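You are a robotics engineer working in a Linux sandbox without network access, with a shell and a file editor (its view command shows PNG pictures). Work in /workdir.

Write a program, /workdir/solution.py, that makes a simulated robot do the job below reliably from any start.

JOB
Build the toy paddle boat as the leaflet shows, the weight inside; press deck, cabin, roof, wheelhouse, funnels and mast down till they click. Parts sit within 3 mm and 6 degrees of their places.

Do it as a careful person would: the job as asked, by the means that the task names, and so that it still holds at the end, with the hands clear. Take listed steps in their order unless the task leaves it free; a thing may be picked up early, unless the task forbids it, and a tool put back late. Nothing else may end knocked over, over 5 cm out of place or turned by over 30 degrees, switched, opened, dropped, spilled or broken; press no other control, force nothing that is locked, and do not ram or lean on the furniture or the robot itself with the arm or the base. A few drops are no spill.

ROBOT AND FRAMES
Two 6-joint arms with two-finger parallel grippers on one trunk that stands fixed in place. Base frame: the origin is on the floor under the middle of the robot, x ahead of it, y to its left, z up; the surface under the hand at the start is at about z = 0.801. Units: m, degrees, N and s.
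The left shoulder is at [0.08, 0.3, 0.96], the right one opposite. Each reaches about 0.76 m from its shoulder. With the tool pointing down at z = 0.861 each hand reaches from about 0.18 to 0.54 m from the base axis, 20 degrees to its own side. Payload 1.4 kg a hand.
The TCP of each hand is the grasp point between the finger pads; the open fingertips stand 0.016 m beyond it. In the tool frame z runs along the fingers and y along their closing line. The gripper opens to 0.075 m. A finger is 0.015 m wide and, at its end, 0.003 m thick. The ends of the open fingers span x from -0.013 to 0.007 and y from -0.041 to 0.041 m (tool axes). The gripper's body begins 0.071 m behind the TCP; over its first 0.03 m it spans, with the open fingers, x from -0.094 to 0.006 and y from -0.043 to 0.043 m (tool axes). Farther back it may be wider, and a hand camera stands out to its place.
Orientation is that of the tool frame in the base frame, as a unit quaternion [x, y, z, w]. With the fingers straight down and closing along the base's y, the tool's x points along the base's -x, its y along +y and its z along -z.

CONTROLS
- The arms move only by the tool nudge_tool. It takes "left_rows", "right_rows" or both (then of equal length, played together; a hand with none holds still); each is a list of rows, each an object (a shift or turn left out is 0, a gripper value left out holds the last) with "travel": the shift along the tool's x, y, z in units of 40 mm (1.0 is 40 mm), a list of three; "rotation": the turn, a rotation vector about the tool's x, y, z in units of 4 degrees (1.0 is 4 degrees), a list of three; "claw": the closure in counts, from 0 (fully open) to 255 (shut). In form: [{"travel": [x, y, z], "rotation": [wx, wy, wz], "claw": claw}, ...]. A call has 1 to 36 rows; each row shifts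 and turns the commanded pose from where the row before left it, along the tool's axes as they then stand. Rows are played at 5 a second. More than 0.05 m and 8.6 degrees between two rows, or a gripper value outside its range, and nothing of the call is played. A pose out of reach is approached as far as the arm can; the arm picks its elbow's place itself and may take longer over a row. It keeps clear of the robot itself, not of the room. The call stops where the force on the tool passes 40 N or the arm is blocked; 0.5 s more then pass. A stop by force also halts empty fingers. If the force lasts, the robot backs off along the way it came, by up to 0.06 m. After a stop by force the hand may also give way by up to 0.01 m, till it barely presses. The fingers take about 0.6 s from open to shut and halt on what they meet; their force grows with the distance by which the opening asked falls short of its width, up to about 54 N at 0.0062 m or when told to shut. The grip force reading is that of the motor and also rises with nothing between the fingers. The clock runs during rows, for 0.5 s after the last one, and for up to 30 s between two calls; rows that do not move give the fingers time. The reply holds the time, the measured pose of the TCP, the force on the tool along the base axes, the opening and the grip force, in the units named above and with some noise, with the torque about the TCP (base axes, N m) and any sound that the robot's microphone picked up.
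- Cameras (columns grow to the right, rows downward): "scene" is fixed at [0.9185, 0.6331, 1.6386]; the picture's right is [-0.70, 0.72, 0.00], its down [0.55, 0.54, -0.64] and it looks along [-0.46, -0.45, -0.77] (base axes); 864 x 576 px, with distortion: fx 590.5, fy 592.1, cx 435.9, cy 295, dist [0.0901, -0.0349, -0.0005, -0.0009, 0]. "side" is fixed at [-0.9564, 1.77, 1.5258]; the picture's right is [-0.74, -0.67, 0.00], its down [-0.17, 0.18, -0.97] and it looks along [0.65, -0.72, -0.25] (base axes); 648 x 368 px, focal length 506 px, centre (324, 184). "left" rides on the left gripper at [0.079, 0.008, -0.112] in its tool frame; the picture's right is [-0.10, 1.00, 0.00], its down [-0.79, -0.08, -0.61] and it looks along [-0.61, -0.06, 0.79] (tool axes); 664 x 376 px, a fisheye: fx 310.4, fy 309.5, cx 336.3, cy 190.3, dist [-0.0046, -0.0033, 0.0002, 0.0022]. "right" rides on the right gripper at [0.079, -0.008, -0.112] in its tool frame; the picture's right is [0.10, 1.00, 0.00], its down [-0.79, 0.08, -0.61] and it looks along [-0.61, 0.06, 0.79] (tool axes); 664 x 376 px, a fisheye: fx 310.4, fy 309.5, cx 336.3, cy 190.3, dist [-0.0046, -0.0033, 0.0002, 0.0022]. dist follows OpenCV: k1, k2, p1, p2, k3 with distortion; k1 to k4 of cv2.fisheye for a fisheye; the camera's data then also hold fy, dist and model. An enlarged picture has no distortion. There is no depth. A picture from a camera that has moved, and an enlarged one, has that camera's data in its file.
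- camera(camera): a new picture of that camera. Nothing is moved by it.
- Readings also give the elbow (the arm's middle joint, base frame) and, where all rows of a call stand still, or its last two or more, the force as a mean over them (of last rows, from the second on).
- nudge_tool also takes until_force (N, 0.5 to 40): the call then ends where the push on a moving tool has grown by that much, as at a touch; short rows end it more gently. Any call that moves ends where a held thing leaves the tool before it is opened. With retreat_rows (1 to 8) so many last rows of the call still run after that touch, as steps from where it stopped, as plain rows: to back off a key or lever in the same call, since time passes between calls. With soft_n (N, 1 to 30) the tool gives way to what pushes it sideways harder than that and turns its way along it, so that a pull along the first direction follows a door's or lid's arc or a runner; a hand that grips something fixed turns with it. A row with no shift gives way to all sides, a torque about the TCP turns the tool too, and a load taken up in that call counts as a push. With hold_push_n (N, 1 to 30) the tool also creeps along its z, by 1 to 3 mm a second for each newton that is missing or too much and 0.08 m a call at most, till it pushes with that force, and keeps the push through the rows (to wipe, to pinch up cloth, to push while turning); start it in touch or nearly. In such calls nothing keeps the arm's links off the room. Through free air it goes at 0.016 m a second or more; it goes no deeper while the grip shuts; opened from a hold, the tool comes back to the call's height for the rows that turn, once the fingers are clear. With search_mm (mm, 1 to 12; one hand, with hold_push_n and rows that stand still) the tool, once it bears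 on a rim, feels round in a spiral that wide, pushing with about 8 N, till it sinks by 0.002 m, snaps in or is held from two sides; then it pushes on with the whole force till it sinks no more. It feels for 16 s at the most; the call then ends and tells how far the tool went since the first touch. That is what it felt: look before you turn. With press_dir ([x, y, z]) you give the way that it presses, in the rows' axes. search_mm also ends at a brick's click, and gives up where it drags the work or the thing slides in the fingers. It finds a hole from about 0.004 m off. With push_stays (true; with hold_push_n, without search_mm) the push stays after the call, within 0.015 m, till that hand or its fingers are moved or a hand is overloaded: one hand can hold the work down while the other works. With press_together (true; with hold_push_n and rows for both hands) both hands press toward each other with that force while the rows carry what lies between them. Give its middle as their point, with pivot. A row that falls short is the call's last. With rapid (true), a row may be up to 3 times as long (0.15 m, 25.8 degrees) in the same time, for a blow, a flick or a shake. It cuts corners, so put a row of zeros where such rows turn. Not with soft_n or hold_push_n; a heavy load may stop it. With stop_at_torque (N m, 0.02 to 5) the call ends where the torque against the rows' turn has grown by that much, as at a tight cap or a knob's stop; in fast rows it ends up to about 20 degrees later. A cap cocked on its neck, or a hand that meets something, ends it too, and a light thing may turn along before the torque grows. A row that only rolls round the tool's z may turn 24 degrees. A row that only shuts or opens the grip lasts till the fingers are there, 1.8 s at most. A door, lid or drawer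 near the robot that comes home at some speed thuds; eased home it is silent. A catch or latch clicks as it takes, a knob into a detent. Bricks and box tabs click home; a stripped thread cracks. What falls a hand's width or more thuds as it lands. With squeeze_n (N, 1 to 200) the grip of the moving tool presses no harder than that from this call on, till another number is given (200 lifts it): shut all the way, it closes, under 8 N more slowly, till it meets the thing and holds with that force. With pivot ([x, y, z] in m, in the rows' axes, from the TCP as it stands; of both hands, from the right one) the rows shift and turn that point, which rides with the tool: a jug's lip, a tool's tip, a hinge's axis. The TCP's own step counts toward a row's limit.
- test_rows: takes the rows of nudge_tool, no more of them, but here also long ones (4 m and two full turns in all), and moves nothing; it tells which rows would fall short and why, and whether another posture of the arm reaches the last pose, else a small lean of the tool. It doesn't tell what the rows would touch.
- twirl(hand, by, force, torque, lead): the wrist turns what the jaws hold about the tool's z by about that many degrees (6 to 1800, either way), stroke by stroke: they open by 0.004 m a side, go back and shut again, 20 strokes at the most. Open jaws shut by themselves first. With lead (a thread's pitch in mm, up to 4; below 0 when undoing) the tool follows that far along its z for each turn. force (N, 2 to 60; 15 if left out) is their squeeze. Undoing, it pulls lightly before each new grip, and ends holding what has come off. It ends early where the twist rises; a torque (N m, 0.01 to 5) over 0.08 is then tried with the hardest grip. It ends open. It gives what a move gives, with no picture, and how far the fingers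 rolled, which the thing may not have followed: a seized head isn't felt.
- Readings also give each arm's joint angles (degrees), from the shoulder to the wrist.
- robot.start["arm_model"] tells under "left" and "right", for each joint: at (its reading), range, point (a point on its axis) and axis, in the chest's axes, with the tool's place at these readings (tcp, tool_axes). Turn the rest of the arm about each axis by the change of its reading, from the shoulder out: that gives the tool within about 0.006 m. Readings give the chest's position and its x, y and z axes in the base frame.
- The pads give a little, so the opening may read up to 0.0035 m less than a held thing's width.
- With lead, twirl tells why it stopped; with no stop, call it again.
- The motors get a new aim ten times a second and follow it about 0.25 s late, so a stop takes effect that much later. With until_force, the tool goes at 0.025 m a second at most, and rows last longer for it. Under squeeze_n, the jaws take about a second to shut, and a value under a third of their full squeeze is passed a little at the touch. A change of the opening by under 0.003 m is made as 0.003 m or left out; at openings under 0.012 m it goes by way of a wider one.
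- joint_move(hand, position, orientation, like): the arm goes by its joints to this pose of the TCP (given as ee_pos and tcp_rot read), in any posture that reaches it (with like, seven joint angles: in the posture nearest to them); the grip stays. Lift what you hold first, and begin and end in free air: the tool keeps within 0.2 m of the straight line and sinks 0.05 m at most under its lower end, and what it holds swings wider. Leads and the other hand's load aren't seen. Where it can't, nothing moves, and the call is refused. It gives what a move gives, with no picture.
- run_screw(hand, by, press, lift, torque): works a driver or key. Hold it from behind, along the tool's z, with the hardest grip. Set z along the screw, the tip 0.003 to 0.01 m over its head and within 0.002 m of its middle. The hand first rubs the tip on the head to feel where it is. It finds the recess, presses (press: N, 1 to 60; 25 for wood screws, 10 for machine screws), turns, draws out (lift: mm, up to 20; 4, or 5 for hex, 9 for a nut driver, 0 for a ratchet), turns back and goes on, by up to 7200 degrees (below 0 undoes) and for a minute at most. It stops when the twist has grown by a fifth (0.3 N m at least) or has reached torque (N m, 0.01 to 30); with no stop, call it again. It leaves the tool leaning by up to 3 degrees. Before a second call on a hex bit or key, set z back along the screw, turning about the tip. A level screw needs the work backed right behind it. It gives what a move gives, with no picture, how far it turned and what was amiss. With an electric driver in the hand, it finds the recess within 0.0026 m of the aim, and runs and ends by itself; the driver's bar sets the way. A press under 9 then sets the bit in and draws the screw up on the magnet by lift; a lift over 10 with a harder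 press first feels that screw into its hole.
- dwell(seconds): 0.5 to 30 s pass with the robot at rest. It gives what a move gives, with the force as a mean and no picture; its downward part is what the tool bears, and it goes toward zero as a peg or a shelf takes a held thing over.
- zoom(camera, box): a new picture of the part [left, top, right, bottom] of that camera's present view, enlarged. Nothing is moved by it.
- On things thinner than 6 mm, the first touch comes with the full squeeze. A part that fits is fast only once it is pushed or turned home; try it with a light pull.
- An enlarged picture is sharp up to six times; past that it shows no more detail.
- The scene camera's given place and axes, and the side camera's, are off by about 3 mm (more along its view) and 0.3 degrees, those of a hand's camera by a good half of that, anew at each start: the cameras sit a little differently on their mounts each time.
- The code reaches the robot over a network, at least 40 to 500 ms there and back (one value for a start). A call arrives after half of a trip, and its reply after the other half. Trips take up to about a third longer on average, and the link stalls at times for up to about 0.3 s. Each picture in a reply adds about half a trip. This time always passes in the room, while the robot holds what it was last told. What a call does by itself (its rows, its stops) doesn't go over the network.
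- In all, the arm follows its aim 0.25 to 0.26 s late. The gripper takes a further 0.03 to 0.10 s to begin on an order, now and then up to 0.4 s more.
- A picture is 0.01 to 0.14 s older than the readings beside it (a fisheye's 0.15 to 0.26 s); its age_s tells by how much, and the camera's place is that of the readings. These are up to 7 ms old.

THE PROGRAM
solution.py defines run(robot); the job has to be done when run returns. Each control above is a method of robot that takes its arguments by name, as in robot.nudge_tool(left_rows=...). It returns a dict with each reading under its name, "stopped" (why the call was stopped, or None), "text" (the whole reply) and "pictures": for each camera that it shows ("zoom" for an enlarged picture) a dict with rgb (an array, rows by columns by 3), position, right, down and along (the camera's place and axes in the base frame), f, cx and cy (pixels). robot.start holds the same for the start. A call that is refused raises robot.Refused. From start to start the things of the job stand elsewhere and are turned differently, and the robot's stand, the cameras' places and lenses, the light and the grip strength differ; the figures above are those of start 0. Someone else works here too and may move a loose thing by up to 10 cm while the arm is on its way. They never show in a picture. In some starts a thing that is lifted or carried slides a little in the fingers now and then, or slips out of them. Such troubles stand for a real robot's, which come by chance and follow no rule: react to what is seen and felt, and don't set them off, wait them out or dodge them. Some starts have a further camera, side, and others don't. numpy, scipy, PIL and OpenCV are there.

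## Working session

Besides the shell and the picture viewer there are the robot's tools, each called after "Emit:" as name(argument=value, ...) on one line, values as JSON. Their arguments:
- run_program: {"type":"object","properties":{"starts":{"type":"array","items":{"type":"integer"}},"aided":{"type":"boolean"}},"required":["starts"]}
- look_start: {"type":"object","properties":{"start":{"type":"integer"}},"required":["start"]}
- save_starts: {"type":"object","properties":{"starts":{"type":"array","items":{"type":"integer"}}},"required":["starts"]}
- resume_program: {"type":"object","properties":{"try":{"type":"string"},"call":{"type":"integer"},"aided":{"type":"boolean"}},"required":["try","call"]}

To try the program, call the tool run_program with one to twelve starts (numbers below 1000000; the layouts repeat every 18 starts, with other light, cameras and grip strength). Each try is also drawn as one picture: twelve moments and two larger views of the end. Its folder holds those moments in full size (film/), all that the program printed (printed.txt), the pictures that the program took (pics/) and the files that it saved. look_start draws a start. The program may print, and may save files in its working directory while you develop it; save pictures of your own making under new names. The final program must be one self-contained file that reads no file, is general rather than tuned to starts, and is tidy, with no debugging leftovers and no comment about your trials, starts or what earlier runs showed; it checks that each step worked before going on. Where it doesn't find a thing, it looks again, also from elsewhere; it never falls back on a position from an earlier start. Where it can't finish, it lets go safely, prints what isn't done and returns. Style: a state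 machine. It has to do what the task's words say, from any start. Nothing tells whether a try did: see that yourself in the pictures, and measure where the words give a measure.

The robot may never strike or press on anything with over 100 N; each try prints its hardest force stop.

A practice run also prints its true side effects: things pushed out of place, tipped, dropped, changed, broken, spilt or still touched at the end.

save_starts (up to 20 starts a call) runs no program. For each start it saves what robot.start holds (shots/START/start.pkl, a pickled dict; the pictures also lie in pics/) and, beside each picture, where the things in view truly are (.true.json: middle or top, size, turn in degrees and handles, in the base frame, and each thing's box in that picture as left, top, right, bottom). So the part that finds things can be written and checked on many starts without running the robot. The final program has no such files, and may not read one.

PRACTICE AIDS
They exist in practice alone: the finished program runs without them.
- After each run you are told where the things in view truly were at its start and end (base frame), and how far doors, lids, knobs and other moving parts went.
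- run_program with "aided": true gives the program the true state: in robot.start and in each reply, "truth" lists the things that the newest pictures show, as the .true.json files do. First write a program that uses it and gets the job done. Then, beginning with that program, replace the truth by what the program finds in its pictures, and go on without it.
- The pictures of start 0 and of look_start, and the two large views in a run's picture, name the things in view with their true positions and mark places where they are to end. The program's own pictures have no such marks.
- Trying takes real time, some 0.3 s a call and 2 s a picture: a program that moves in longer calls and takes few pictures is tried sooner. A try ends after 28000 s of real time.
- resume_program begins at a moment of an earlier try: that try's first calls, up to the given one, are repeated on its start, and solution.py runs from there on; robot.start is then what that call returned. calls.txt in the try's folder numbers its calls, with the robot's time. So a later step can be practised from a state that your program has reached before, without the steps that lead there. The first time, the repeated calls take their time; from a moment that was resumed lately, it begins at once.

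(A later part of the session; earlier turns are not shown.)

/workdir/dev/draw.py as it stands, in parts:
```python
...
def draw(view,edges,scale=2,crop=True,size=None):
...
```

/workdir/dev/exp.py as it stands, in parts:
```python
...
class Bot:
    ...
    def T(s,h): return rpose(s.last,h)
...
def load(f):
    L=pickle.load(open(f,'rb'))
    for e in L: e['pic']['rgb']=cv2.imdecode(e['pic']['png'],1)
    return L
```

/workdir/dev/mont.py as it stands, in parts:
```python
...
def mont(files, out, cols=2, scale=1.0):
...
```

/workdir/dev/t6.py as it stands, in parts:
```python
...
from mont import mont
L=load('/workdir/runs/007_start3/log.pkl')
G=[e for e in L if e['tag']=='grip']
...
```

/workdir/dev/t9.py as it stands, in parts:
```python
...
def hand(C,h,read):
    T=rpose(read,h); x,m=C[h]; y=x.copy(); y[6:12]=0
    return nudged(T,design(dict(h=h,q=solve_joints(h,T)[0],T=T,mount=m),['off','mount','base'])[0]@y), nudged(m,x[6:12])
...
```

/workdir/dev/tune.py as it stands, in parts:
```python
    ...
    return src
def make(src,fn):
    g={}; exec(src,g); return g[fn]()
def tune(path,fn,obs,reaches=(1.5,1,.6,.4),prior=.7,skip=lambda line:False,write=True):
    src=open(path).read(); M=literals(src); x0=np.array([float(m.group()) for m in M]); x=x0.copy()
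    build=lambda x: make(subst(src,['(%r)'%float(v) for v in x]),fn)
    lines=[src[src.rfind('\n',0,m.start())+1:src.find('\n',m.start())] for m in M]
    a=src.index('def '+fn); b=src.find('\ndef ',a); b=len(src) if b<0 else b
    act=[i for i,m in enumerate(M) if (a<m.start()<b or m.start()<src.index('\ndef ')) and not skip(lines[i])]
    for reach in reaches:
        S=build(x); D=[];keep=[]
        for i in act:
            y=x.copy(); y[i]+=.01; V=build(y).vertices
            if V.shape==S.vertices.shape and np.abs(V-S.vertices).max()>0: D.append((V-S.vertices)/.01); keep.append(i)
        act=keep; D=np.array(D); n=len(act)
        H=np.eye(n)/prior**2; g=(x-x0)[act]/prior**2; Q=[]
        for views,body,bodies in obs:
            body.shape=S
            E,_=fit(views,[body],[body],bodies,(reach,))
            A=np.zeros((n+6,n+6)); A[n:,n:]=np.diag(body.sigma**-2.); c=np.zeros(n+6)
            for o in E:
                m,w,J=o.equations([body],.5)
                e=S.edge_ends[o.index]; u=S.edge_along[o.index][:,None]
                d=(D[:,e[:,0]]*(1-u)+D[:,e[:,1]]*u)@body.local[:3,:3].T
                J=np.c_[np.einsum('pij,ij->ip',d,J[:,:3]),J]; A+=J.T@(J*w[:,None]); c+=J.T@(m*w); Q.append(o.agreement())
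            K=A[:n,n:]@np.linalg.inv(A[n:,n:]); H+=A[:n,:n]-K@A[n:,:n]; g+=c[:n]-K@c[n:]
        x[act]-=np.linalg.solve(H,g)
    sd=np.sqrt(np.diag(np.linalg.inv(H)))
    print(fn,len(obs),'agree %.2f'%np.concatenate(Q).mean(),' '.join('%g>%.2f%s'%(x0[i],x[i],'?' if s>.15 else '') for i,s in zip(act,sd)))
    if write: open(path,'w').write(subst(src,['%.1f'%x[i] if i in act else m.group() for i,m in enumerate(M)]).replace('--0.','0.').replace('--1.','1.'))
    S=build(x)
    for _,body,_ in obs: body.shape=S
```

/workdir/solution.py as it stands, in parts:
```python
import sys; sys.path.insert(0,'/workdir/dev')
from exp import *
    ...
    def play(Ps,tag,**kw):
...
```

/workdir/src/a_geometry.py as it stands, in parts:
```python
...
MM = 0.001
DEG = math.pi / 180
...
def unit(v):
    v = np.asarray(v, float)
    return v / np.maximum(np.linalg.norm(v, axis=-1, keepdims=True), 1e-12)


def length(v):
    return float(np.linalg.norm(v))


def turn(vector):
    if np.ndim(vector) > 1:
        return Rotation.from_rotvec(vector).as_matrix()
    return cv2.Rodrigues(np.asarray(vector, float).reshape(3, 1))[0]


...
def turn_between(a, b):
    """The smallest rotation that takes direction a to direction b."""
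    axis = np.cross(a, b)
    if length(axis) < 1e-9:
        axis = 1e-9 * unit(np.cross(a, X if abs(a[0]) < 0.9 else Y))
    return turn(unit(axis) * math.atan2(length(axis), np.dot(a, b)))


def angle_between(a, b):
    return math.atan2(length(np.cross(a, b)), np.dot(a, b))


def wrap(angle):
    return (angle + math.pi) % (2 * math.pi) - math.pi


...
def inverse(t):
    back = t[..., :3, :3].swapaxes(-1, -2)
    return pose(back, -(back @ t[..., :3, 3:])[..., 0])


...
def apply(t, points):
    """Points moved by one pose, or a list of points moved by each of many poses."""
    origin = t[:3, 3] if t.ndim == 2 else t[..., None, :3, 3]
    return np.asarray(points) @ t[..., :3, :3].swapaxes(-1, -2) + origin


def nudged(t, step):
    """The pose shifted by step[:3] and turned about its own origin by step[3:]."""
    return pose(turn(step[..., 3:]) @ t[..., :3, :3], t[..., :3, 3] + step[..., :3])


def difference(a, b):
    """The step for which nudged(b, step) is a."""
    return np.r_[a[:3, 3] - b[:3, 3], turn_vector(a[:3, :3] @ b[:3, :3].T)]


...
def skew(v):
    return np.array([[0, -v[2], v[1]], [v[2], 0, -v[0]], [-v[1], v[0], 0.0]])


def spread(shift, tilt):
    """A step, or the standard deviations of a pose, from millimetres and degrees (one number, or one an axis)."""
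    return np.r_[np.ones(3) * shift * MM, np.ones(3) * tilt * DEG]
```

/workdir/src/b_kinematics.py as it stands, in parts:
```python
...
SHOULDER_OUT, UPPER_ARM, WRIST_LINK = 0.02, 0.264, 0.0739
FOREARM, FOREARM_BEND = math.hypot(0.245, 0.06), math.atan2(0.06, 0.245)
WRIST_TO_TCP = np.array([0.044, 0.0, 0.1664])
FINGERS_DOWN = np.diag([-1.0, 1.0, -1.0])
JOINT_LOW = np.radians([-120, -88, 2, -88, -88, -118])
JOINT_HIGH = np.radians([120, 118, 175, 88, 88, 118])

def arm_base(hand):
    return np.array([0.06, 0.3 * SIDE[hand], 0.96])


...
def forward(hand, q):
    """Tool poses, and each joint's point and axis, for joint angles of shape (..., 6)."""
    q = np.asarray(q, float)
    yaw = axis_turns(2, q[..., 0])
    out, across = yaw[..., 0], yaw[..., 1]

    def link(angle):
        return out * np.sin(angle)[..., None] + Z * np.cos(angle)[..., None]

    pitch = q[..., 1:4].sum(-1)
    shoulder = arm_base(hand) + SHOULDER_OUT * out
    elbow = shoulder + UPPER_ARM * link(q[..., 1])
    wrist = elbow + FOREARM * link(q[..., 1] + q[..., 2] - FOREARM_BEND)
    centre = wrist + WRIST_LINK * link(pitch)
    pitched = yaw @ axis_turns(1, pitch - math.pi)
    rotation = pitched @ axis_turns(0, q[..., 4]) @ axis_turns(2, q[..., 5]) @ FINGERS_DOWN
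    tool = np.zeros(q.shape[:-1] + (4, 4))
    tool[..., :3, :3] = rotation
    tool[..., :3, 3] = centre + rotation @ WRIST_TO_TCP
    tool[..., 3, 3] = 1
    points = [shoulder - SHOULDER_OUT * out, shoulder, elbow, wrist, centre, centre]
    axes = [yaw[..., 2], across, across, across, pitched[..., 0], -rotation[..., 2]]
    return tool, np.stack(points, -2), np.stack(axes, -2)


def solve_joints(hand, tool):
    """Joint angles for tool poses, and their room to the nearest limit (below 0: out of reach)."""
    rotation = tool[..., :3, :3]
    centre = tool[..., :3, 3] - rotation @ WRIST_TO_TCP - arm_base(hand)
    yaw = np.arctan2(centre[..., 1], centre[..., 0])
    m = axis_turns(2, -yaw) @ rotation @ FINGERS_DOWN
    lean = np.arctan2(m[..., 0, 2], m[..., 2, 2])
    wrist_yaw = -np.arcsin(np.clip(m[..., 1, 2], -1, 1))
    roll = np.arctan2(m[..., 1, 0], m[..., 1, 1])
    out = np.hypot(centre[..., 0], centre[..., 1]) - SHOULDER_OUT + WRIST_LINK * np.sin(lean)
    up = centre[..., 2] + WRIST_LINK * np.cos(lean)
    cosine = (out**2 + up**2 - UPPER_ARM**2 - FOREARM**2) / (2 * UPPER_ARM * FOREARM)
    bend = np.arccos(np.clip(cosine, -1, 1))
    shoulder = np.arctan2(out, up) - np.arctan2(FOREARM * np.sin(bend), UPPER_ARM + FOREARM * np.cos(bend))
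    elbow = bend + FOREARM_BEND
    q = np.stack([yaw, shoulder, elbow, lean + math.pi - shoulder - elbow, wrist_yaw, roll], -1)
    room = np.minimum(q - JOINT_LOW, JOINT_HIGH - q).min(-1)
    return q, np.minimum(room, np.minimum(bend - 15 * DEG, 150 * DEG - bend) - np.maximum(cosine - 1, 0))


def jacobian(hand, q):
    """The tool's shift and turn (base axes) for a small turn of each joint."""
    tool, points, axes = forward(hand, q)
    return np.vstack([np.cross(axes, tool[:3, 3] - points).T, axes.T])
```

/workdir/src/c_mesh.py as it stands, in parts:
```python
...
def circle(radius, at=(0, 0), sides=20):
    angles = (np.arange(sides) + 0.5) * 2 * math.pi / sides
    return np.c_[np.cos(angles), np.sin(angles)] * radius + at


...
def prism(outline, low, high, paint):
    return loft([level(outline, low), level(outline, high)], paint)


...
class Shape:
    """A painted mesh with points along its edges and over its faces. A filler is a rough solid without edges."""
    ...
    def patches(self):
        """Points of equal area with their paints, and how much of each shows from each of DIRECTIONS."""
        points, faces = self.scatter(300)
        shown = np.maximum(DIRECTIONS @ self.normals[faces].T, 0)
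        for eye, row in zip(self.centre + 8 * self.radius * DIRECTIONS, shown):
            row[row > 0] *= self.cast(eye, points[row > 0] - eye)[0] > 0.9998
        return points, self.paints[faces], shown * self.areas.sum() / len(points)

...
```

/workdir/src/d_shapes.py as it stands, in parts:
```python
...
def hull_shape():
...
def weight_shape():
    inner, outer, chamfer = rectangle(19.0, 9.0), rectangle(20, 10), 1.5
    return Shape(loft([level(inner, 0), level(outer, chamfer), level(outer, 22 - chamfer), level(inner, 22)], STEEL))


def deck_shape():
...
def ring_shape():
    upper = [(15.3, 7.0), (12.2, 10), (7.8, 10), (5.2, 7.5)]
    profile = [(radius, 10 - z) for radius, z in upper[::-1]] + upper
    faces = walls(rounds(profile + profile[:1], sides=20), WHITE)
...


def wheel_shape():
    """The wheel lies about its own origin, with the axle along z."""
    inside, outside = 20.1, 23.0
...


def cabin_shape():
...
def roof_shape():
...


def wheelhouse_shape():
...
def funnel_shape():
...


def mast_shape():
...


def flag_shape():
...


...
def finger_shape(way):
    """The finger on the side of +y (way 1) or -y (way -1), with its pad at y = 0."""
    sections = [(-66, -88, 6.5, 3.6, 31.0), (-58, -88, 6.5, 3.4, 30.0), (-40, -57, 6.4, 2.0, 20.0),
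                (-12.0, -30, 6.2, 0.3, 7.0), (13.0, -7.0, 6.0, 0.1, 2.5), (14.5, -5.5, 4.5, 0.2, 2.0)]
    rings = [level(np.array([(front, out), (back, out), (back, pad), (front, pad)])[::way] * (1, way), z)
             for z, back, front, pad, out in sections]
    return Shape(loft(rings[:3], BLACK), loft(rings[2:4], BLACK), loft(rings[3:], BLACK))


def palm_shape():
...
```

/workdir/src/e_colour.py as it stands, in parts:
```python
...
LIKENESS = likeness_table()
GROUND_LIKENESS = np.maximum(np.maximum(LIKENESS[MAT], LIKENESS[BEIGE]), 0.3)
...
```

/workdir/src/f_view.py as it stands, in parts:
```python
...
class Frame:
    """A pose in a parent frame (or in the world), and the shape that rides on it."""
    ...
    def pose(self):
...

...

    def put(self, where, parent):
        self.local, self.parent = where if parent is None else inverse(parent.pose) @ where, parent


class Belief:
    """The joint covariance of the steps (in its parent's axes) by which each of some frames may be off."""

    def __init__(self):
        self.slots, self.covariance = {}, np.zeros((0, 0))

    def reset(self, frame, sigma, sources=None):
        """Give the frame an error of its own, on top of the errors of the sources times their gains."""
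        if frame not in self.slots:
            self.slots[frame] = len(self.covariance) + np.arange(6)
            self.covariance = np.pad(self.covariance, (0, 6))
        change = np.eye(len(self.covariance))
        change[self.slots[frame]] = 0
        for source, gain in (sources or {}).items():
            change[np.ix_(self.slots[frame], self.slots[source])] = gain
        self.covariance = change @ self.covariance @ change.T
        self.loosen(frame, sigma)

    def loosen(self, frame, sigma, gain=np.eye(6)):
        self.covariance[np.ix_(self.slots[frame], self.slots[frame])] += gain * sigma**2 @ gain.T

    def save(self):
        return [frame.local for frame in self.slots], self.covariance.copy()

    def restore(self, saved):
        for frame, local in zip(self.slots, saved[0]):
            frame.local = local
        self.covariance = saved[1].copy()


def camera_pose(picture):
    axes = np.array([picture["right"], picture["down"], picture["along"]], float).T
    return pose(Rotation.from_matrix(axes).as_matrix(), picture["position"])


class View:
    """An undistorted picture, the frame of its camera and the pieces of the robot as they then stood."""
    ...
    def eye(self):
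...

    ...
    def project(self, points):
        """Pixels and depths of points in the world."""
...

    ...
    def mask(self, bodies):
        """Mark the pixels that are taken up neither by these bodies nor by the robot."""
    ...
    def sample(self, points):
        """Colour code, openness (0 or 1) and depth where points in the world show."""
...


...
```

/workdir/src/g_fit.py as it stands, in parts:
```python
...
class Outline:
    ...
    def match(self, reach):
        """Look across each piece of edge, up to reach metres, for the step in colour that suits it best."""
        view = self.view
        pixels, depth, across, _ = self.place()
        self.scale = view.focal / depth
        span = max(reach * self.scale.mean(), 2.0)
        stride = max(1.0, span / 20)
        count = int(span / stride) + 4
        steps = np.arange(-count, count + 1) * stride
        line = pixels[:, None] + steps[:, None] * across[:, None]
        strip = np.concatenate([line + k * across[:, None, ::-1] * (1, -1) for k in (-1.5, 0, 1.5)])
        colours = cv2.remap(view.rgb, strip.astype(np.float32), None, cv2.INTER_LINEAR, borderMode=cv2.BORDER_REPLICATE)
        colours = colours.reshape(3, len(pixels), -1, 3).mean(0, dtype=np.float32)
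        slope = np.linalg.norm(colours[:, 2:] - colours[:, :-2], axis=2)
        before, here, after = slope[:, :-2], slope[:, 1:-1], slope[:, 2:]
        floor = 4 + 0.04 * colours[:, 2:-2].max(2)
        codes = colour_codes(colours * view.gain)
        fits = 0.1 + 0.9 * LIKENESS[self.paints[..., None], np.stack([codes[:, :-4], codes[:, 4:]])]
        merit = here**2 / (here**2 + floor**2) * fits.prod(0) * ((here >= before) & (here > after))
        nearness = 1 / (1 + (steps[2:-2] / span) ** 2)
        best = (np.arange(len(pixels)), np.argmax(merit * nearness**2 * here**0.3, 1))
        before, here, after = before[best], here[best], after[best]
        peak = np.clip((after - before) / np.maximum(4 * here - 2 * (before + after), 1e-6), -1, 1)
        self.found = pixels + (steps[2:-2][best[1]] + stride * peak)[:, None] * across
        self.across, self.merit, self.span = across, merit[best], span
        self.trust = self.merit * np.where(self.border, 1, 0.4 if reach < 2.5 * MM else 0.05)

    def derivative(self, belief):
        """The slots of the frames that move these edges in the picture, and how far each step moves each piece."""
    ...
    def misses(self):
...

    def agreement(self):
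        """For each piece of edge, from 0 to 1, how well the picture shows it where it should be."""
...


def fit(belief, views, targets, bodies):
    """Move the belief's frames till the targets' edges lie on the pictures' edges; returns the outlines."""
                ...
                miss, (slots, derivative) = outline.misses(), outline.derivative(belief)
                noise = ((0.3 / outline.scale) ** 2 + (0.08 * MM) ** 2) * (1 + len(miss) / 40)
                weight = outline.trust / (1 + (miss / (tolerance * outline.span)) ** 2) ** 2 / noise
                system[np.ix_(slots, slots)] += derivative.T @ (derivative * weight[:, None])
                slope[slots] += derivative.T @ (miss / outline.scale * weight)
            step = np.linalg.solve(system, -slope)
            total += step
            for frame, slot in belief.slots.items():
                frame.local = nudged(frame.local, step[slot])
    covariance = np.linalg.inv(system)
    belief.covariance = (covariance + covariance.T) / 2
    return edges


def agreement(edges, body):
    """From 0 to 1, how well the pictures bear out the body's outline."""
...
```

```bash
cd /workdir && python - <<'EOF'
p='/workdir/src/f_view.py'; s=open(p).read()
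s=s.replace('''    def put(self, where, parent):''','''    def move(self, step):
        self.local = nudged(self.local, step)

    def put(self, where, parent):''')
s=s.replace('''class Belief:''','''class JointErrors:
    """By how much an arm's six joints stand off their readings. A belief treats it as a frame."""

    def __init__(self):
        self.local = np.zeros(6)

    def move(self, step):
        self.local = self.local + step


class Belief:''')
open(p,'w').write(s)
p='/workdir/src/g_fit.py'; s=open(p).read()
s=s.replace("frame.local = nudged(frame.local, step[slot])","frame.move(step[slot])")
open(p,'w').write(s)
p='/workdir/src/b_kinematics.py'; s=open(p).read()
s=s.replace("def solve_joints(hand, tool):","def solve_joints(hand, tool, errors=0):").replace("wrist_yaw, roll], -1)\n","wrist_yaw, roll], -1) - errors\n")
s=s.replace('''    tool = np.zeros(q.shape[:-1] + (4, 4))
    tool[..., :3, :3] = rotation
    tool[..., :3, 3] = centre + rotation @ WRIST_TO_TCP
    tool[..., 3, 3] = 1
''','''    tool = pose(rotation, centre + rotation @ WRIST_TO_TCP)
''')
open(p,'w').write(s)
EOF
cat > src/h_kit.py <<'EOF'
from g_fit import *  # build: drop


# ----------------------------------------------------------------------------
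# What each kind of part is like, how it can be held and where it belongs
# ----------------------------------------------------------------------------

@dataclass
class Hold:
    """A place for the pads, in millimetres: their middle, the closing line and the part's width there."""
    point: tuple
    closing: np.ndarray
    width: float
    cost: float = 0.0


@dataclass
class Kind:
    name: str
    shape: Shape
    paints: list
    ups: list
    folds: int = 1
    holds: tuple = ()
    depth: float = 0.0
    drop: float = 0.0
    press_points: tuple = ()

    @property
    def is_round(self):
        return self.folds == ROUND

    @cached_property
    def turns(self):
        """The turns about z that leave the part as it is."""
        return pose(turn(Z * np.arange(self.folds)[:, None] * 2 * math.pi / self.folds))

    @cached_property
    def rests(self):
        """For each of the ups, the pose in which the part lies on z = 0 with its middle over the origin."""
        shape, rests = self.shape, []
        faces = ConvexHull(shape.corners).equations
        heights = -faces @ np.r_[shape.patches[0].mean(0), 1]
        for up in self.ups:
            face = faces[np.argmin(heights + (faces[:, :3] @ up > -0.9))]
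            rotation = turn_between(face[:3], -Z)
            rests.append(pose(rotation, np.r_[-(rotation @ shape.centre)[:2], -face[3]]))
        return np.array(rests)


ROUND = 24

# paints: by which it is spotted; ups: its directions that may point up when it lies loose; folds: its symmetry;
# depth: how far it slides onto its seat; drop: how far above the seat it may be let go; press_points: if it clicks
HULL = Kind("hull", hull_shape(), [RED], [Z])
WEIGHT = Kind("weight", weight_shape(), [STEEL], [Z, Y, X], 2,
              (Hold((0, 0, 16), Y, 20), Hold((0, 0, 16), X, 40), Hold((0, 0, 11), X, 40), Hold((0, 0, 11), Y, 20),
               Hold((0, 0, 11), Z, 22)), 16 * MM, 7 * MM)
DECK = Kind("deck", deck_shape(), [YELLOW], [Z], 1, (Hold((2, 0, 12), Y, 35.8), Hold((0, 0, 12), X, 59.4, 0.3)),
            19 * MM, press_points=((0, 0, 19), (22, 0, 19), (-22, 0, 19)))
RING = Kind("life ring", ring_shape(), [RED, WHITE], [Z], ROUND, (Hold((0, 0, 5.5), Y, 30.4),), 14.5 * MM, 2 * MM)
WHEEL = Kind("paddle wheel", wheel_shape(), [GREEN], [X], ROUND, (Hold((12, 0, 0), Z, 46), Hold((0, 0, 0), Y, 42, 2)),
             12 * MM, 2 * MM)
CABIN = Kind("cabin", cabin_shape(), [WHITE], [Z, -Z, Y, X], 2,
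             (Hold((0, 0, 24), Y, 48), Hold((33.4, 0, 24), X, 5.2, 1), Hold((0, 21.4, 24), Y, 5.2, 1),
              Hold((0, 21.4, 17), Z, 34, 1)),
             14.5 * MM, press_points=((0, 21.4, 34), (0, -21.4, 34), (33.4, 0, 34), (-33.4, 0, 34)))
ROOF = Kind("roof", roof_shape(), [BLUE], [Z, -Z], 1,
            (Hold((0, 0, 12), Y, 56), Hold((WHEELHOUSE_X, 0, 21), Y, 17.8, 0.5), Hold((WHEELHOUSE_X, 0, 21), X, 17.8, 0.5)),
            10 * MM, press_points=((-3, 0, ROOF_TOP), (WHEELHOUSE_X, 0, 27.3)))
WHEELHOUSE = Kind("wheelhouse", wheelhouse_shape(), [RED, WHITE], [Z, X, -Z], 4,
                  (Hold((0, 0, 25), Y, 33), Hold((0, 0, 15), Z, 30, 1)), 13 * MM, press_points=((0, 0, 30),))
FUNNEL = Kind("funnel", funnel_shape(), [ORANGE], [X, Z, -Z], ROUND, (Hold((0, 0, 27), Y, 18.6), Hold((0, 0, 22), Z, 44, 1)),
              14.5 * MM, press_points=((0, 0, 44),))
MAST = Kind("mast", mast_shape(), [WHITE], [Z, X], ROUND, (Hold((0, 0, 45), Y, 12.2),), 14.5 * MM, press_points=((0, 0, 81),))
FLAG = Kind("flag", flag_shape(), [GREEN], [Z, Y, -Y], 1,
            (*[Hold((0, 0, 9), turn(Z * angle * DEG) @ Y, 13.8, abs(angle) / 60) for angle in range(-60, 61, 15)],
             Hold((0, 0, 8.5), Z, 17, 1)), 19 * MM, 1.5 * MM)

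# The leaflet's steps in their order: the kind of part, the step that it sits on, and its seat there in millimetres
LEAFLET = [(WEIGHT, HULL, (0, 0, POCKET_FLOOR)),
           (DECK, HULL, (0, 0, HULL_TOP)),
           (RING, HULL, (STERN_PEG, 0, HULL_TOP + DECK_TOP)),
           (WHEEL, HULL, (FORK_X, 0, FORK_FLOOR + 3)),
           (CABIN, DECK, (0, 0, DECK_TOP)),
           (ROOF, CABIN, (0, 0, CABIN_TOP - ROOF_UNDER)),
           (WHEELHOUSE, ROOF, (WHEELHOUSE_X, 0, ROOF_TOP)),
           (FUNNEL, ROOF, (FUNNEL_X, FUNNEL_Y, ROOF_TOP)),
           (FUNNEL, ROOF, (FUNNEL_X, -FUNNEL_Y, ROOF_TOP)),
           (MAST, HULL, (BOW_PEG, 0, HULL_TOP + DECK_TOP)),
           (FLAG, MAST, (0, 0, MAST_SHOULDER))]


class Part(Frame):
    """One piece of the kit. It has a parent while its place is known."""

    def __init__(self, kind, support=None, seat=(0, 0, 0)):
        super().__init__(np.eye(4), shape=kind.shape)
        self.kind, self.support = kind, support
        self.seat = pose(turn(X * 90 * DEG) if kind is WHEEL else None, np.array(seat) * MM)
        self.clicked = self.done = False
EOF
cat > src/i_find.py <<'EOF'
from h_kit import *  # build: drop


# ----------------------------------------------------------------------------
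# Finding the board and the parts
# ----------------------------------------------------------------------------

RANDOM = np.random.default_rng(0)
LYING, LEANING = spread([3, 3, 0.3], [0.5, 0.5, 8]), spread(3, 8)


def grid(*axes):
    return np.stack(np.meshgrid(*axes, indexing="ij"), -1)


def cover(views, shape, poses):
    """For each pose: by how much the shape's paints outweigh the ground where it would show, and how large it would show."""
    points, paints, shown = shape.patches
    points = apply(poses, points)
    gain, size = np.zeros((2, len(poses)))
    for view in views:
        codes, is_open, depth = view.sample(points)
        towards = ((view.eye - points.mean(1))[:, None] @ poses[:, :3, :3])[:, 0]
        weight = shown[np.argmax(towards @ DIRECTIONS.T, 1)] * is_open / depth**2
        gain += (weight * (LIKENESS[paints, codes] - GROUND_LIKENESS[codes])).sum(1)
        size += weight.sum(1)
    return gain, size


def climb(score, start, middle, sigma, rounds=6, count=50):
    """The best-scoring pose near the start, by drawing turns about the middle and shifts ever closer to the best ones."""
    pivot, mean, best = pose(position=middle), np.zeros(6), np.zeros(6)
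    for _ in range(rounds):
        steps = np.vstack([best, mean, mean + RANDOM.normal(size=(count, 6)) * sigma])
        poses = nudged(start @ pivot, steps) @ inverse(pivot)
        scores = score(poses)
        order = np.argsort(-scores)[:count // 6]
        best, mean, sigma = steps[order[0]], steps[order].mean(0), 0.6 * steps[order].std(0) + 0.3 * sigma
    return poses[order[0]], scores[order[0]]


def find_board(views):
    """The board's rough pose, from where the views show its mat; None if they show too little of it."""
    cells = grid(np.arange(0.1, 0.85, 0.015), np.arange(-0.9, 0.9, 0.015), [0.81]).reshape(-1, 3)
    votes = np.zeros(len(cells))
    for view in views:
        view.mask([])
        codes, is_open, _ = view.sample(cells)
        votes += is_open * (LIKENESS[MAT, codes] - 0.5 * LIKENESS[OTHER, codes])
    if (votes > 0).sum() < 150:
        return None

    def score(poses):
        return (abs(apply(inverse(poses), cells)[..., :2]) < BOARD_HALF * MM).all(-1) @ votes

    return climb(score, pose(position=np.median(cells[votes > 0], 0)), np.zeros(3), spread([30, 90, 0], [0, 0, 8]), 12, 80)[0]


def ground_height(spots):
    """The height of the board or the counter at places given in the board's axes."""
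    return np.where((abs(spots[..., :2]) < BOARD_HALF * MM).all(-1), 0, -BOARD_THICKNESS * MM)


def likely_spots(kind, views, board, most):
    """Places on and round the board, in its axes, where the views show patches of the kind's paints."""
    pitch, radius = 3 * MM, kind.shape.radius
    cells = grid(np.arange(-0.135, 0.2, pitch), np.arange(-0.56, 0.56, pitch), [apply(kind.rests[0], kind.shape.centre)[2]])[:, :, 0]
    votes, weights = np.zeros((2, *cells.shape[:2]))
    for view in views:
        codes, is_open, depth = view.sample(apply(board.pose, cells))
        votes += is_open / depth**3 * np.maximum(LIKENESS[kind.paints][:, codes].max(0) - GROUND_LIKENESS[codes], 0)
        weights += is_open / depth**3
    votes = cv2.GaussianBlur(votes / (weights + 3), (0, 0), 0.3 * radius / pitch)
    spots, least = [], max(0.04, 0.3 * votes.max())
    while len(spots) < most and votes.max() > least:
        spots.append(cells[np.unravel_index(votes.argmax(), votes.shape)])
        votes[np.linalg.norm(cells - spots[-1], axis=-1) < 1.3 * radius] = 0
    return spots


@dataclass
class Sighting:
    """A pose for a part, with how well its edges and its paints show there (each from 0 to 1)."""
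    pose: np.ndarray
    edges: float
    paints: float
    leaning: bool

    @property
    def quality(self):
        return self.edges * (0.4 + 0.6 * self.paints) * (0.85 if self.leaning else 1)


def examine(kind, views, where, bodies, leaning):
    """Fit a part's edges from a rough pose, the cameras giving a little."""
    body, belief = Frame(where, shape=kind.shape), Belief()
    for view in views:
        belief.reset(view.frame, spread(0.3, 0.03))
    cameras = belief.save()
    belief.reset(body, LEANING if leaning else LYING)
    edges = agreement(fit(belief, views, [body], bodies + [body]), body)
    gain, size = cover(views, kind.shape, body.local[None])
    belief.restore(cameras)
    return Sighting(body.local, edges, max(gain[0], 0) / (0.7 * size[0] + 1e-4), leaning)


def best_views(views, point, radius, most=3):
    """The views that show the room round a point largest."""
    def size(view):
        _, is_open, depth = view.sample(point + 0.6 * radius * DIRECTIONS)
        return is_open.mean() ** 2 * view.focal / depth.mean()

    ranked = sorted(views, key=size, reverse=True)[:most]
    return [view for view in ranked if size(view) > 0.3 * size(ranked[0])]


def find_part(kind, views, board, bodies):
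    """The best sighting of a loose part of this kind among what the known bodies leave unexplained, or None."""
    for view in views:
        view.mask(body for body in bodies if body is not board)
    shape, guesses, sightings = kind.shape, [], []
    reach = min(0.3 * shape.radius, 10 * MM)
    steps = grid([-reach, 0, reach], [-reach, 0, reach], [0], [0], [0], np.arange(0, 360, 30) * DEG).reshape(-1, 6)
    for spot in likely_spots(kind, views, board, 4):
        base = board.pose @ pose(position=np.r_[spot[:2], ground_height(spot)])
        near = best_views(views, apply(board.pose, spot), shape.radius)

        def score(poses, near=near):
            return cover(near, shape, poses)[0]

        for rest in kind.rests:
            poses = nudged(base, steps) @ rest
            scores = score(poses)
            for _ in range(2):
                best = scores.argmax()
                where, gain = climb(score, poses[best], shape.centre, np.array([reach / 2, reach / 2, 0, 0, 0, 12 * DEG]), 4, 36)
                guesses.append((gain / sum(length(view.eye - where[:3, 3]) ** -2 for view in near or views), where, near, score))
                scores[abs(wrap(steps[:, 5] - steps[best, 5])) < 50 * DEG] = -np.inf
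    guesses.sort(key=lambda guess: -guess[0])
    for gain, where, near, score in guesses[:8]:
        if gain <= 0 or (gain < 0.8 * guesses[0][0] and max(s.quality for s in sightings) > 0.5):
            break
        close = [body for body in bodies if length(body.centre - where[:3, 3]) < body.shape.radius + shape.radius + 0.06]
        sightings.append(examine(kind, near, where, close, False))
        if max(s.quality for s in sightings) < 0.6:
            where = climb(score, where, shape.centre, spread(3, 15), 8)[0]
            sightings.append(examine(kind, near, where, close, True))
    return max(sightings, key=lambda sighting: sighting.quality, default=None)
EOF
cat > src/j_arm.py <<'EOF'
from i_find import *  # build: drop


# ----------------------------------------------------------------------------
# An arm: its readings, and where its hand and camera truly are
# ----------------------------------------------------------------------------

OPEN = 0.075
FINGER_SHAPES, PALM_SHAPE = {way: finger_shape(way) for way in (1, -1)}, palm_shape()
FOREARM_SHAPE = Shape(prism(circle(40, sides=8), 0, FOREARM / MM, OTHER), spacing=100)
WRIST_SHAPE = Shape(prism(circle(48, sides=8), -35, WRIST_LINK / MM + 30, BLACK), spacing=100)
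JOINT_PLAY = np.radians([0.12, 0.1, 0.12, 0.3, 0.3, 0.15])
JOINT_STIFFNESS = np.array([80, 85, 75, 10, 10, 10])

# Balls that enclose the hand: middle in tool axes and radius, in millimetres
HAND_BALLS = np.array([(-5, 38, -5, 24), (-5, -38, -5, 24), (-20, 45, -50, 38), (-20, -45, -50, 38), (-65, 40, -75, 42),
                       (-65, -40, -75, 42), (-35, 0, -100, 50), (-44, 0, -165, 50), (35, 0, -113, 25), (79, 0, -112, 24)]) * MM


class Arm:
    def __init__(self, name, belief, start):
        self.name, self.belief = name, belief
        self.base, self.hand = Frame(pose(position=arm_base(name))), Frame(np.eye(4), shape=PALM_SHAPE)
        self.fingers = [Frame(np.eye(4), self.hand, shape) for shape in FINGER_SHAPES.values()]
        self.offsets, self.play = JointErrors(), JointErrors()
        self.read(start)
        self.camera = Frame(inverse(forward(name, self.q)[0]) @ camera_pose(start["pictures"][name]), self.hand)
        self.lens = start["pictures"][name]
        self.aim, self.trim, self.last_seen = self.q, np.zeros(6), self.q
        self.held = None
        belief.reset(self.base, spread([10, 5, 5], 0.7))
        belief.reset(self.offsets, np.radians([0.5, 1.2, 1.5, 2.5, 2, 2]))
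        belief.reset(self.play, JOINT_PLAY)
        belief.reset(self.camera, spread(2, 0.2))
        self.predict()

    def read(self, reply):
        def reading(key):
            return np.array(reply[f"{self.name}_{key}"])

        self.q = solve_joints(self.name, pose(Rotation.from_quat(reading("tcp_rot")).as_matrix(), reading("ee_pos")))[0]
        self.width, self.force = float(reading("width")), reading("force")
        self.hand.local = self.tool(self.q)
        for way, finger in zip(FINGER_SHAPES, self.fingers):
            finger.local = pose(position=way * Y * self.width / 2)

    def predict(self):
        """Tell the belief how sure the hand's pose is after the moves since the last picture."""
        moved_by = abs(self.q - self.last_seen).max()
        kept = math.exp(-moved_by / (30 * DEG)) * (0.9 if moved_by > 0.2 * DEG else 0.98)
        self.play.local, self.last_seen = kept * self.play.local, self.q
        self.hand.local = self.tool(self.q)
        by_joints, by_base = jacobian(self.name, self.q), np.eye(6)
        by_base[:3, 3:] = -skew(self.hand.local[:3, 3] - self.base.local[:3, 3])
        self.belief.reset(self.play, JOINT_PLAY * math.sqrt(1 - kept**2), {self.play: kept * np.eye(6)})
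        self.belief.reset(self.hand, spread(0.15, 0.06), {self.offsets: by_joints, self.play: by_joints, self.base: by_base})

    @property
    def to_world(self):
        return self.base.local @ pose(position=-arm_base(self.name))

    @property
    def errors(self):
        return self.offsets.local + self.play.local

    def tool(self, q):
        """Where the tool truly is at these joint readings."""
        return self.to_world @ forward(self.name, q + self.errors)[0]

    def joints(self, tool):
        """The joint readings that bring the tool truly there, and their room to the limits."""
        return solve_joints(self.name, inverse(self.to_world) @ tool, self.errors)

    def nearest_joints(self, tool):
        return np.clip(self.joints(tool)[0], JOINT_LOW, JOINT_HIGH)

    def balls(self, q):
        """Middles and radii of balls that enclose the hand, the wrist and the forearm."""
        tool, points, _ = forward(self.name, q + self.errors)
        elbow, wrist = points[..., 2:3, :], points[..., 3:4, :]
        forearm = elbow + (wrist - elbow) * np.linspace(0, 1, 5)[:, None]
        middles = np.concatenate([apply(tool, HAND_BALLS[:, :3]), forearm], -2)
        return apply(self.to_world, middles), np.r_[HAND_BALLS[:, 3], np.full(5, 0.052)]

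    def links(self):
        """The forearm and the wrist as bodies."""
        points = apply(self.to_world, forward(self.name, self.q + self.errors)[1])
        return [Frame(pose(turn_between(Z, end - start), start), shape=shape)
                for shape, start, end in zip((FOREARM_SHAPE, WRIST_SHAPE), points[2:], points[3:])]

    def box_round(self, point, radius):
        """The part of the hand camera's fisheye picture that holds a ball."""
        local = apply(inverse(self.camera.pose), point)
        size = np.array(self.lens["rgb"].shape[1::-1])
        middle = unit(local[:2]) * angle_between(local, Z) * self.lens["f"] + (self.lens["cx"], self.lens["cy"])
        half = np.clip(math.atan2(radius, length(local)) * self.lens["f"], 56, 200) * np.array([1, 0.5])
        middle = np.clip(middle, half, size - half)
        return [int(round(edge)) for edge in (*(middle - half), *(middle + half))]
EOF
sed -i 's/JOINT_LOW = np.radians(\[-120, -88, 2,/JOINT_LOW = np.radians([-120, -88, 28,/; s/JOINT_HIGH = np.radians(\[120, 118, 175,/JOINT_HIGH = np.radians([120, 118, 164,/' src/b_kinematics.py
python - <<'EOF'
p='/workdir/src/b_kinematics.py'; s=open(p).read()
s=s.replace('''    room = np.minimum(q - JOINT_LOW, JOINT_HIGH - q).min(-1)
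    return q, np.minimum(room, np.minimum(bend - 15 * DEG, 150 * DEG - bend) - np.maximum(cosine - 1, 0))
''','''    return q, np.minimum(q - JOINT_LOW, JOINT_HIGH - q).min(-1)
''')
open(p,'w').write(s)
import sys; sys.path.insert(0,'/workdir/dev')
from exp import *
for f in ('002_start4','004_start4','007_start3'):
    import glob,json
    seen=set()
    for j in sorted(glob.glob(f'/workdir/runs/{f}/pics/*.json')):
        d=json.load(open(j)); k=(d.get('f'),d.get('cx'),d.get('cy'))
        if k not in seen and abs(d['position'][2]-1)<.2: seen.add(k); print(f,k,{a:b for a,b in d.items() if a not in('f','cx','cy','position','right','down','along')})
EOF
grep -h zoom runs/00[247]_start[34]/calls.txt | grep -v scene | cut -d' ' -f3- | sed 's/.*zoom/zoom/' | awk '!s[$0]++' | head -20
```

```text
002_start4 (310.4, 336.3, 190.3) {'fy': 309.5, 'dist': [-0.0046, -0.0033, 0.0002, 0.0022], 'model': 'fisheye', 'age_s': 0.249}
004_start4 (310.4, 336.3, 190.3) {'fy': 309.5, 'dist': [-0.0046, -0.0033, 0.0002, 0.0022], 'model': 'fisheye', 'age_s': 0.249}
004_start4 (586.7, 295.5, 404.2) {'age_s': 0.246}
004_start4 (154.8, 331.8, 331.8) {'age_s': 0.255}
004_start4 (1080.1, -630.4, 531.1) {'age_s': 0.246}
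007_start3 (310.4, 336.3, 190.3) {'fy': 309.5, 'dist': [-0.0046, -0.0033, 0.0002, 0.0022], 'model': 'fisheye', 'age_s': 0.226}
007_start3 (505.5, 324.0, 184.0) {'age_s': 0.091}
007_start3 (349.8, 332.5, 404.6) {'age_s': 0.22}
007_start3 (769.7, 332.7, 363.0) {'age_s': 0.198}
007_start3 (777.3, 332.9, 303.0) {'age_s': 0.2}
zoom
```

```bash
cd /workdir && sed -i 's/return Shape(loft(rings\[:3\], BLACK), loft(rings\[2:4\], BLACK), loft(rings\[3:\], BLACK))/return Shape(loft(rings[2:4], BLACK), loft(rings[3:], BLACK), fillers=[loft(rings[:3], BLACK)], spacing=1)/' src/d_shapes.py && cd dev && rm -f t2.py t3.py t5.py t6.py t7.py t8.py t9.py t10.py t11.py t12.py t4.py kin0.py && python - <<'EOF'
s=open('tune.py').read()
s=s.replace("def make(src,fn):\n    g={}; exec(src,g); return g[fn]()","def make(src,fn):\n    g={}; exec(src,g); return [g[fn](1),g[fn](-1)] if fn=='finger_shape' else [g[fn]()]")
a=s.index("    for reach in reaches:"); b=s.index("    sd=np.sqrt")
s=s[:a]+'''    for reach in reaches:
        SS=build(x); D=[];keep=[]; V0=np.array([S.vertices for S in SS])
        for i in act:
            y=x.copy(); y[i]+=.01; V=np.array([S.vertices for S in build(y)])
            if V.shape==V0.shape and np.abs(V-V0).max()>0: D.append((V-V0)/.01); keep.append(i)
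        act=keep; D=np.array(D); n=len(act)
        H=np.eye(n)/prior**2; g=(x-x0)[act]/prior**2; Q=[]
        for belief,views,mine,targets,bodies in obs:
            for k,b in enumerate(mine): b.shape=SS[k%len(SS)]
            saved=belief.save(); E=fit(belief,views,targets,bodies); m_=len(saved[1])
            A=np.zeros((n+m_,n+m_)); A[n:,n:]=np.linalg.inv(saved[1]); c=np.zeros(n+m_)
            c[n:]=A[n:,n:]@np.concatenate([difference(f.local,l) if l.ndim==2 else f.local-l for f,l in zip(belief.slots,saved[0])])
            for o in E:
                if o.body in mine: o.match(reach*MM)
                m=o.misses(); sl,J=o.derivative(belief); w=o.trust/(1+(m/(.5*o.span))**2)**2/(((.3/o.scale)**2+(.08*MM)**2)*(1+len(m)/40)); m=m/o.scale; sl=sl+n
                if o.body in mine:
                    S=o.body.shape; Dk=D[:,SS.index(S)]; e=S.edge_ends[o.index]; u=S.edge_along[o.index][:,None]
                    d=(Dk[:,e[:,0]]*(1-u)+Dk[:,e[:,1]]*u)@o.body.pose[:3,:3].T
                    Js=((o.view.project(o.points+d*.01)[0]-o.view.project(o.points)[0])*o.across).sum(-1).T/.01/o.scale[:,None]
                    J=np.c_[Js,J]; sl=np.r_[np.arange(n),sl]; Q.append(o.agreement()[o.border])
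                A[np.ix_(sl,sl)]+=J.T@(J*w[:,None]); c[sl]+=J.T@(m*w)
            K=A[:n,n:]@np.linalg.inv(A[n:,n:]); H+=A[:n,:n]-K@A[n:,:n]; g+=c[:n]-K@c[n:]; belief.restore(saved)
        x[act]-=np.linalg.solve(H,g)
'''+s[b:s.index("    S=build(x)\n    for _,body")]+'''    SS=build(x)
    for o in obs:
        for k,b in enumerate(o[2]): b.shape=SS[k%len(SS)]
'''
open('tune.py','w').write(s)
EOF
cat > old.py <<'EOF'
"""the early survey logs with the present classes"""
import os; os.environ['OPENBLAS_NUM_THREADS']='1'
from t1 import *
from draw import *
from j_arm import *
STARTS=[0,1,2,3,4,5,6,7,8,9,10,11,12,16,17]
def survey(s):
    return pickle.load(open(f'/workdir/shots/{s}/start.pkl','rb')),[e for e in load(glob.glob(f'/workdir/runs/00[56]_start{s}/log.pkl')[0]) if e['tag']=='survey']
EOF
cat > t13.py <<'EOF'
from old import *
from tune import tune
obs=[]
for s in STARTS:
    st,L=survey(s)
    for h in SIDE:
        b=Belief(); a=Arm(h,b,st); V=[View(e['pic'],a.camera,[a.hand]) for e in L if e['cam']==h][:2]
        if s in(3,5,7) and h=='right': V+=[View(e['pic'],a.camera,[a.hand]) for e in load(f'/workdir/runs/007_start{s}/log.pkl') if e['tag']=='grip' and e['cam']==h and e['read']['right_width']>.074]
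        if s in(3,5,7) and h=='left': V+=[View(e['pic'],a.camera,[a.hand]) for e in load(f'/workdir/runs/007_start{s}/log.pkl') if e['tag']=='grip' and e['cam']==h][4:5]
        obs.append((b,V,a.fingers,a.fingers,a.fingers)); b.a=a
if len(sys.argv)>1: tune('/workdir/src/d_shapes.py','finger_shape',obs,reaches=(3,2,1,.6),prior=1.)
ims=[];M=[]
for b,V,F,_,_ in obs:
    m=b.a.camera.local; E=fit(b,V,F,F); M.append(np.r_[difference(b.a.camera.local,m)/spread(1,1),agreement(E,F[0]),agreement(E,F[1])])
    if len(V)>2: ims.append(draw(V[-1],E,size=(520,400)))
print(np.mean(M,0),np.std(M,0))
mont(ims,'/workdir/v/a.png',3)
EOF
python t13.py
```

```text
[ 0.27 -0.13  2.33 -0.02 -0.24  0.05  0.43  0.41] [1.18 0.88 1.29 0.14 0.19 0.16 0.05 0.04]
```

View /workdir/v/a.png

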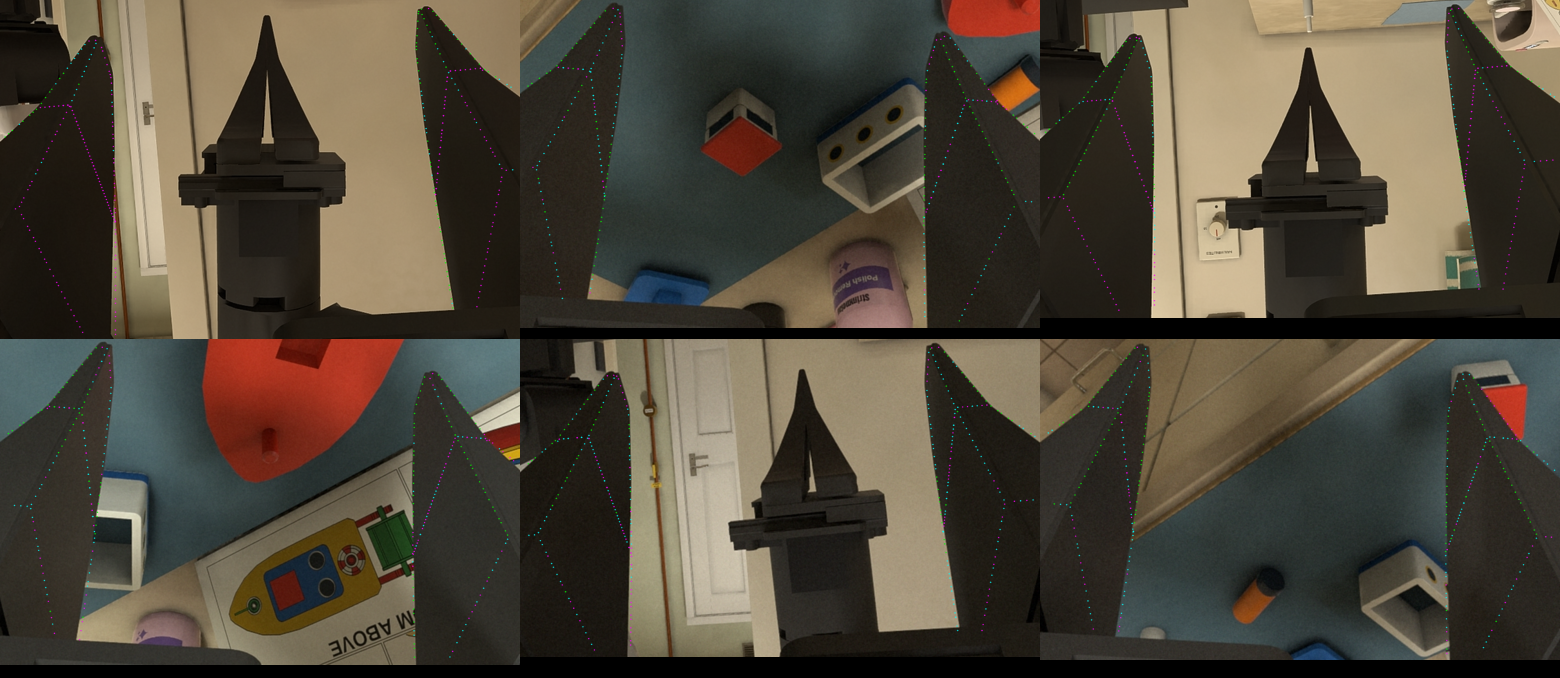

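```bash
cd /workdir && sed -i 's/(-40, -57, 6.4, 2.0, 20.0)/(-40, -57.0, 6.4, 2.0, 20.0)/; s/(-12.0, -30, 6.2/(-12.0, -30.0, 6.2/' src/d_shapes.py && sed -i 's/np.where(self.border, 1, 0.4 if reach < 2.5 \* MM else 0.05)/np.where(self.border, 1, (self.paints[0] != BLACK) * (0.4 if reach < 2.5 * MM else 0.05))/' src/g_fit.py && cd dev && python t13.py tune; grep -A2 "sections = \[(-66" ../src/d_shapes.py
```

```text
finger_shape 30 agree 0.66 6.5>6.50? 3.6>3.60? 31>31.00? 6.5>6.50? 3.4>3.40? 30>30.00? 57>56.17? 6.4>5.75? 2>2.99? 20>18.95? 12>12.37? 30>29.89? 6.2>5.61? 0.3>0.78 7>7.56? 13>13.26? 7>7.79? 6>6.17? 0.1>0.00 2.5>2.48? 14.5>14.86? 5.5>4.46? 4.5>3.88? 0.2>0.13? 2>2.00?
[ 0.09 -0.15  0.12  0.02 -0.01  0.    0.67  0.64] [1.27 0.87 1.3  0.11 0.09 0.09 0.07 0.06]
    sections = [(-66, -88, 6.5, 3.6, 31.0), (-58, -88, 6.5, 3.4, 30.0), (-40, -56.2, 5.7, 3.0, 18.9),
                (-12.4, -29.9, 5.6, 0.8, 7.6), (13.3, -7.8, 6.2, 0.0, 2.5), (14.9, -4.5, 3.9, 0.1, 2.0)]
    rings = [level(np.array([(front, out), (back, out), (back, pad), (front, pad)])[::way] * (1, way), z)
```

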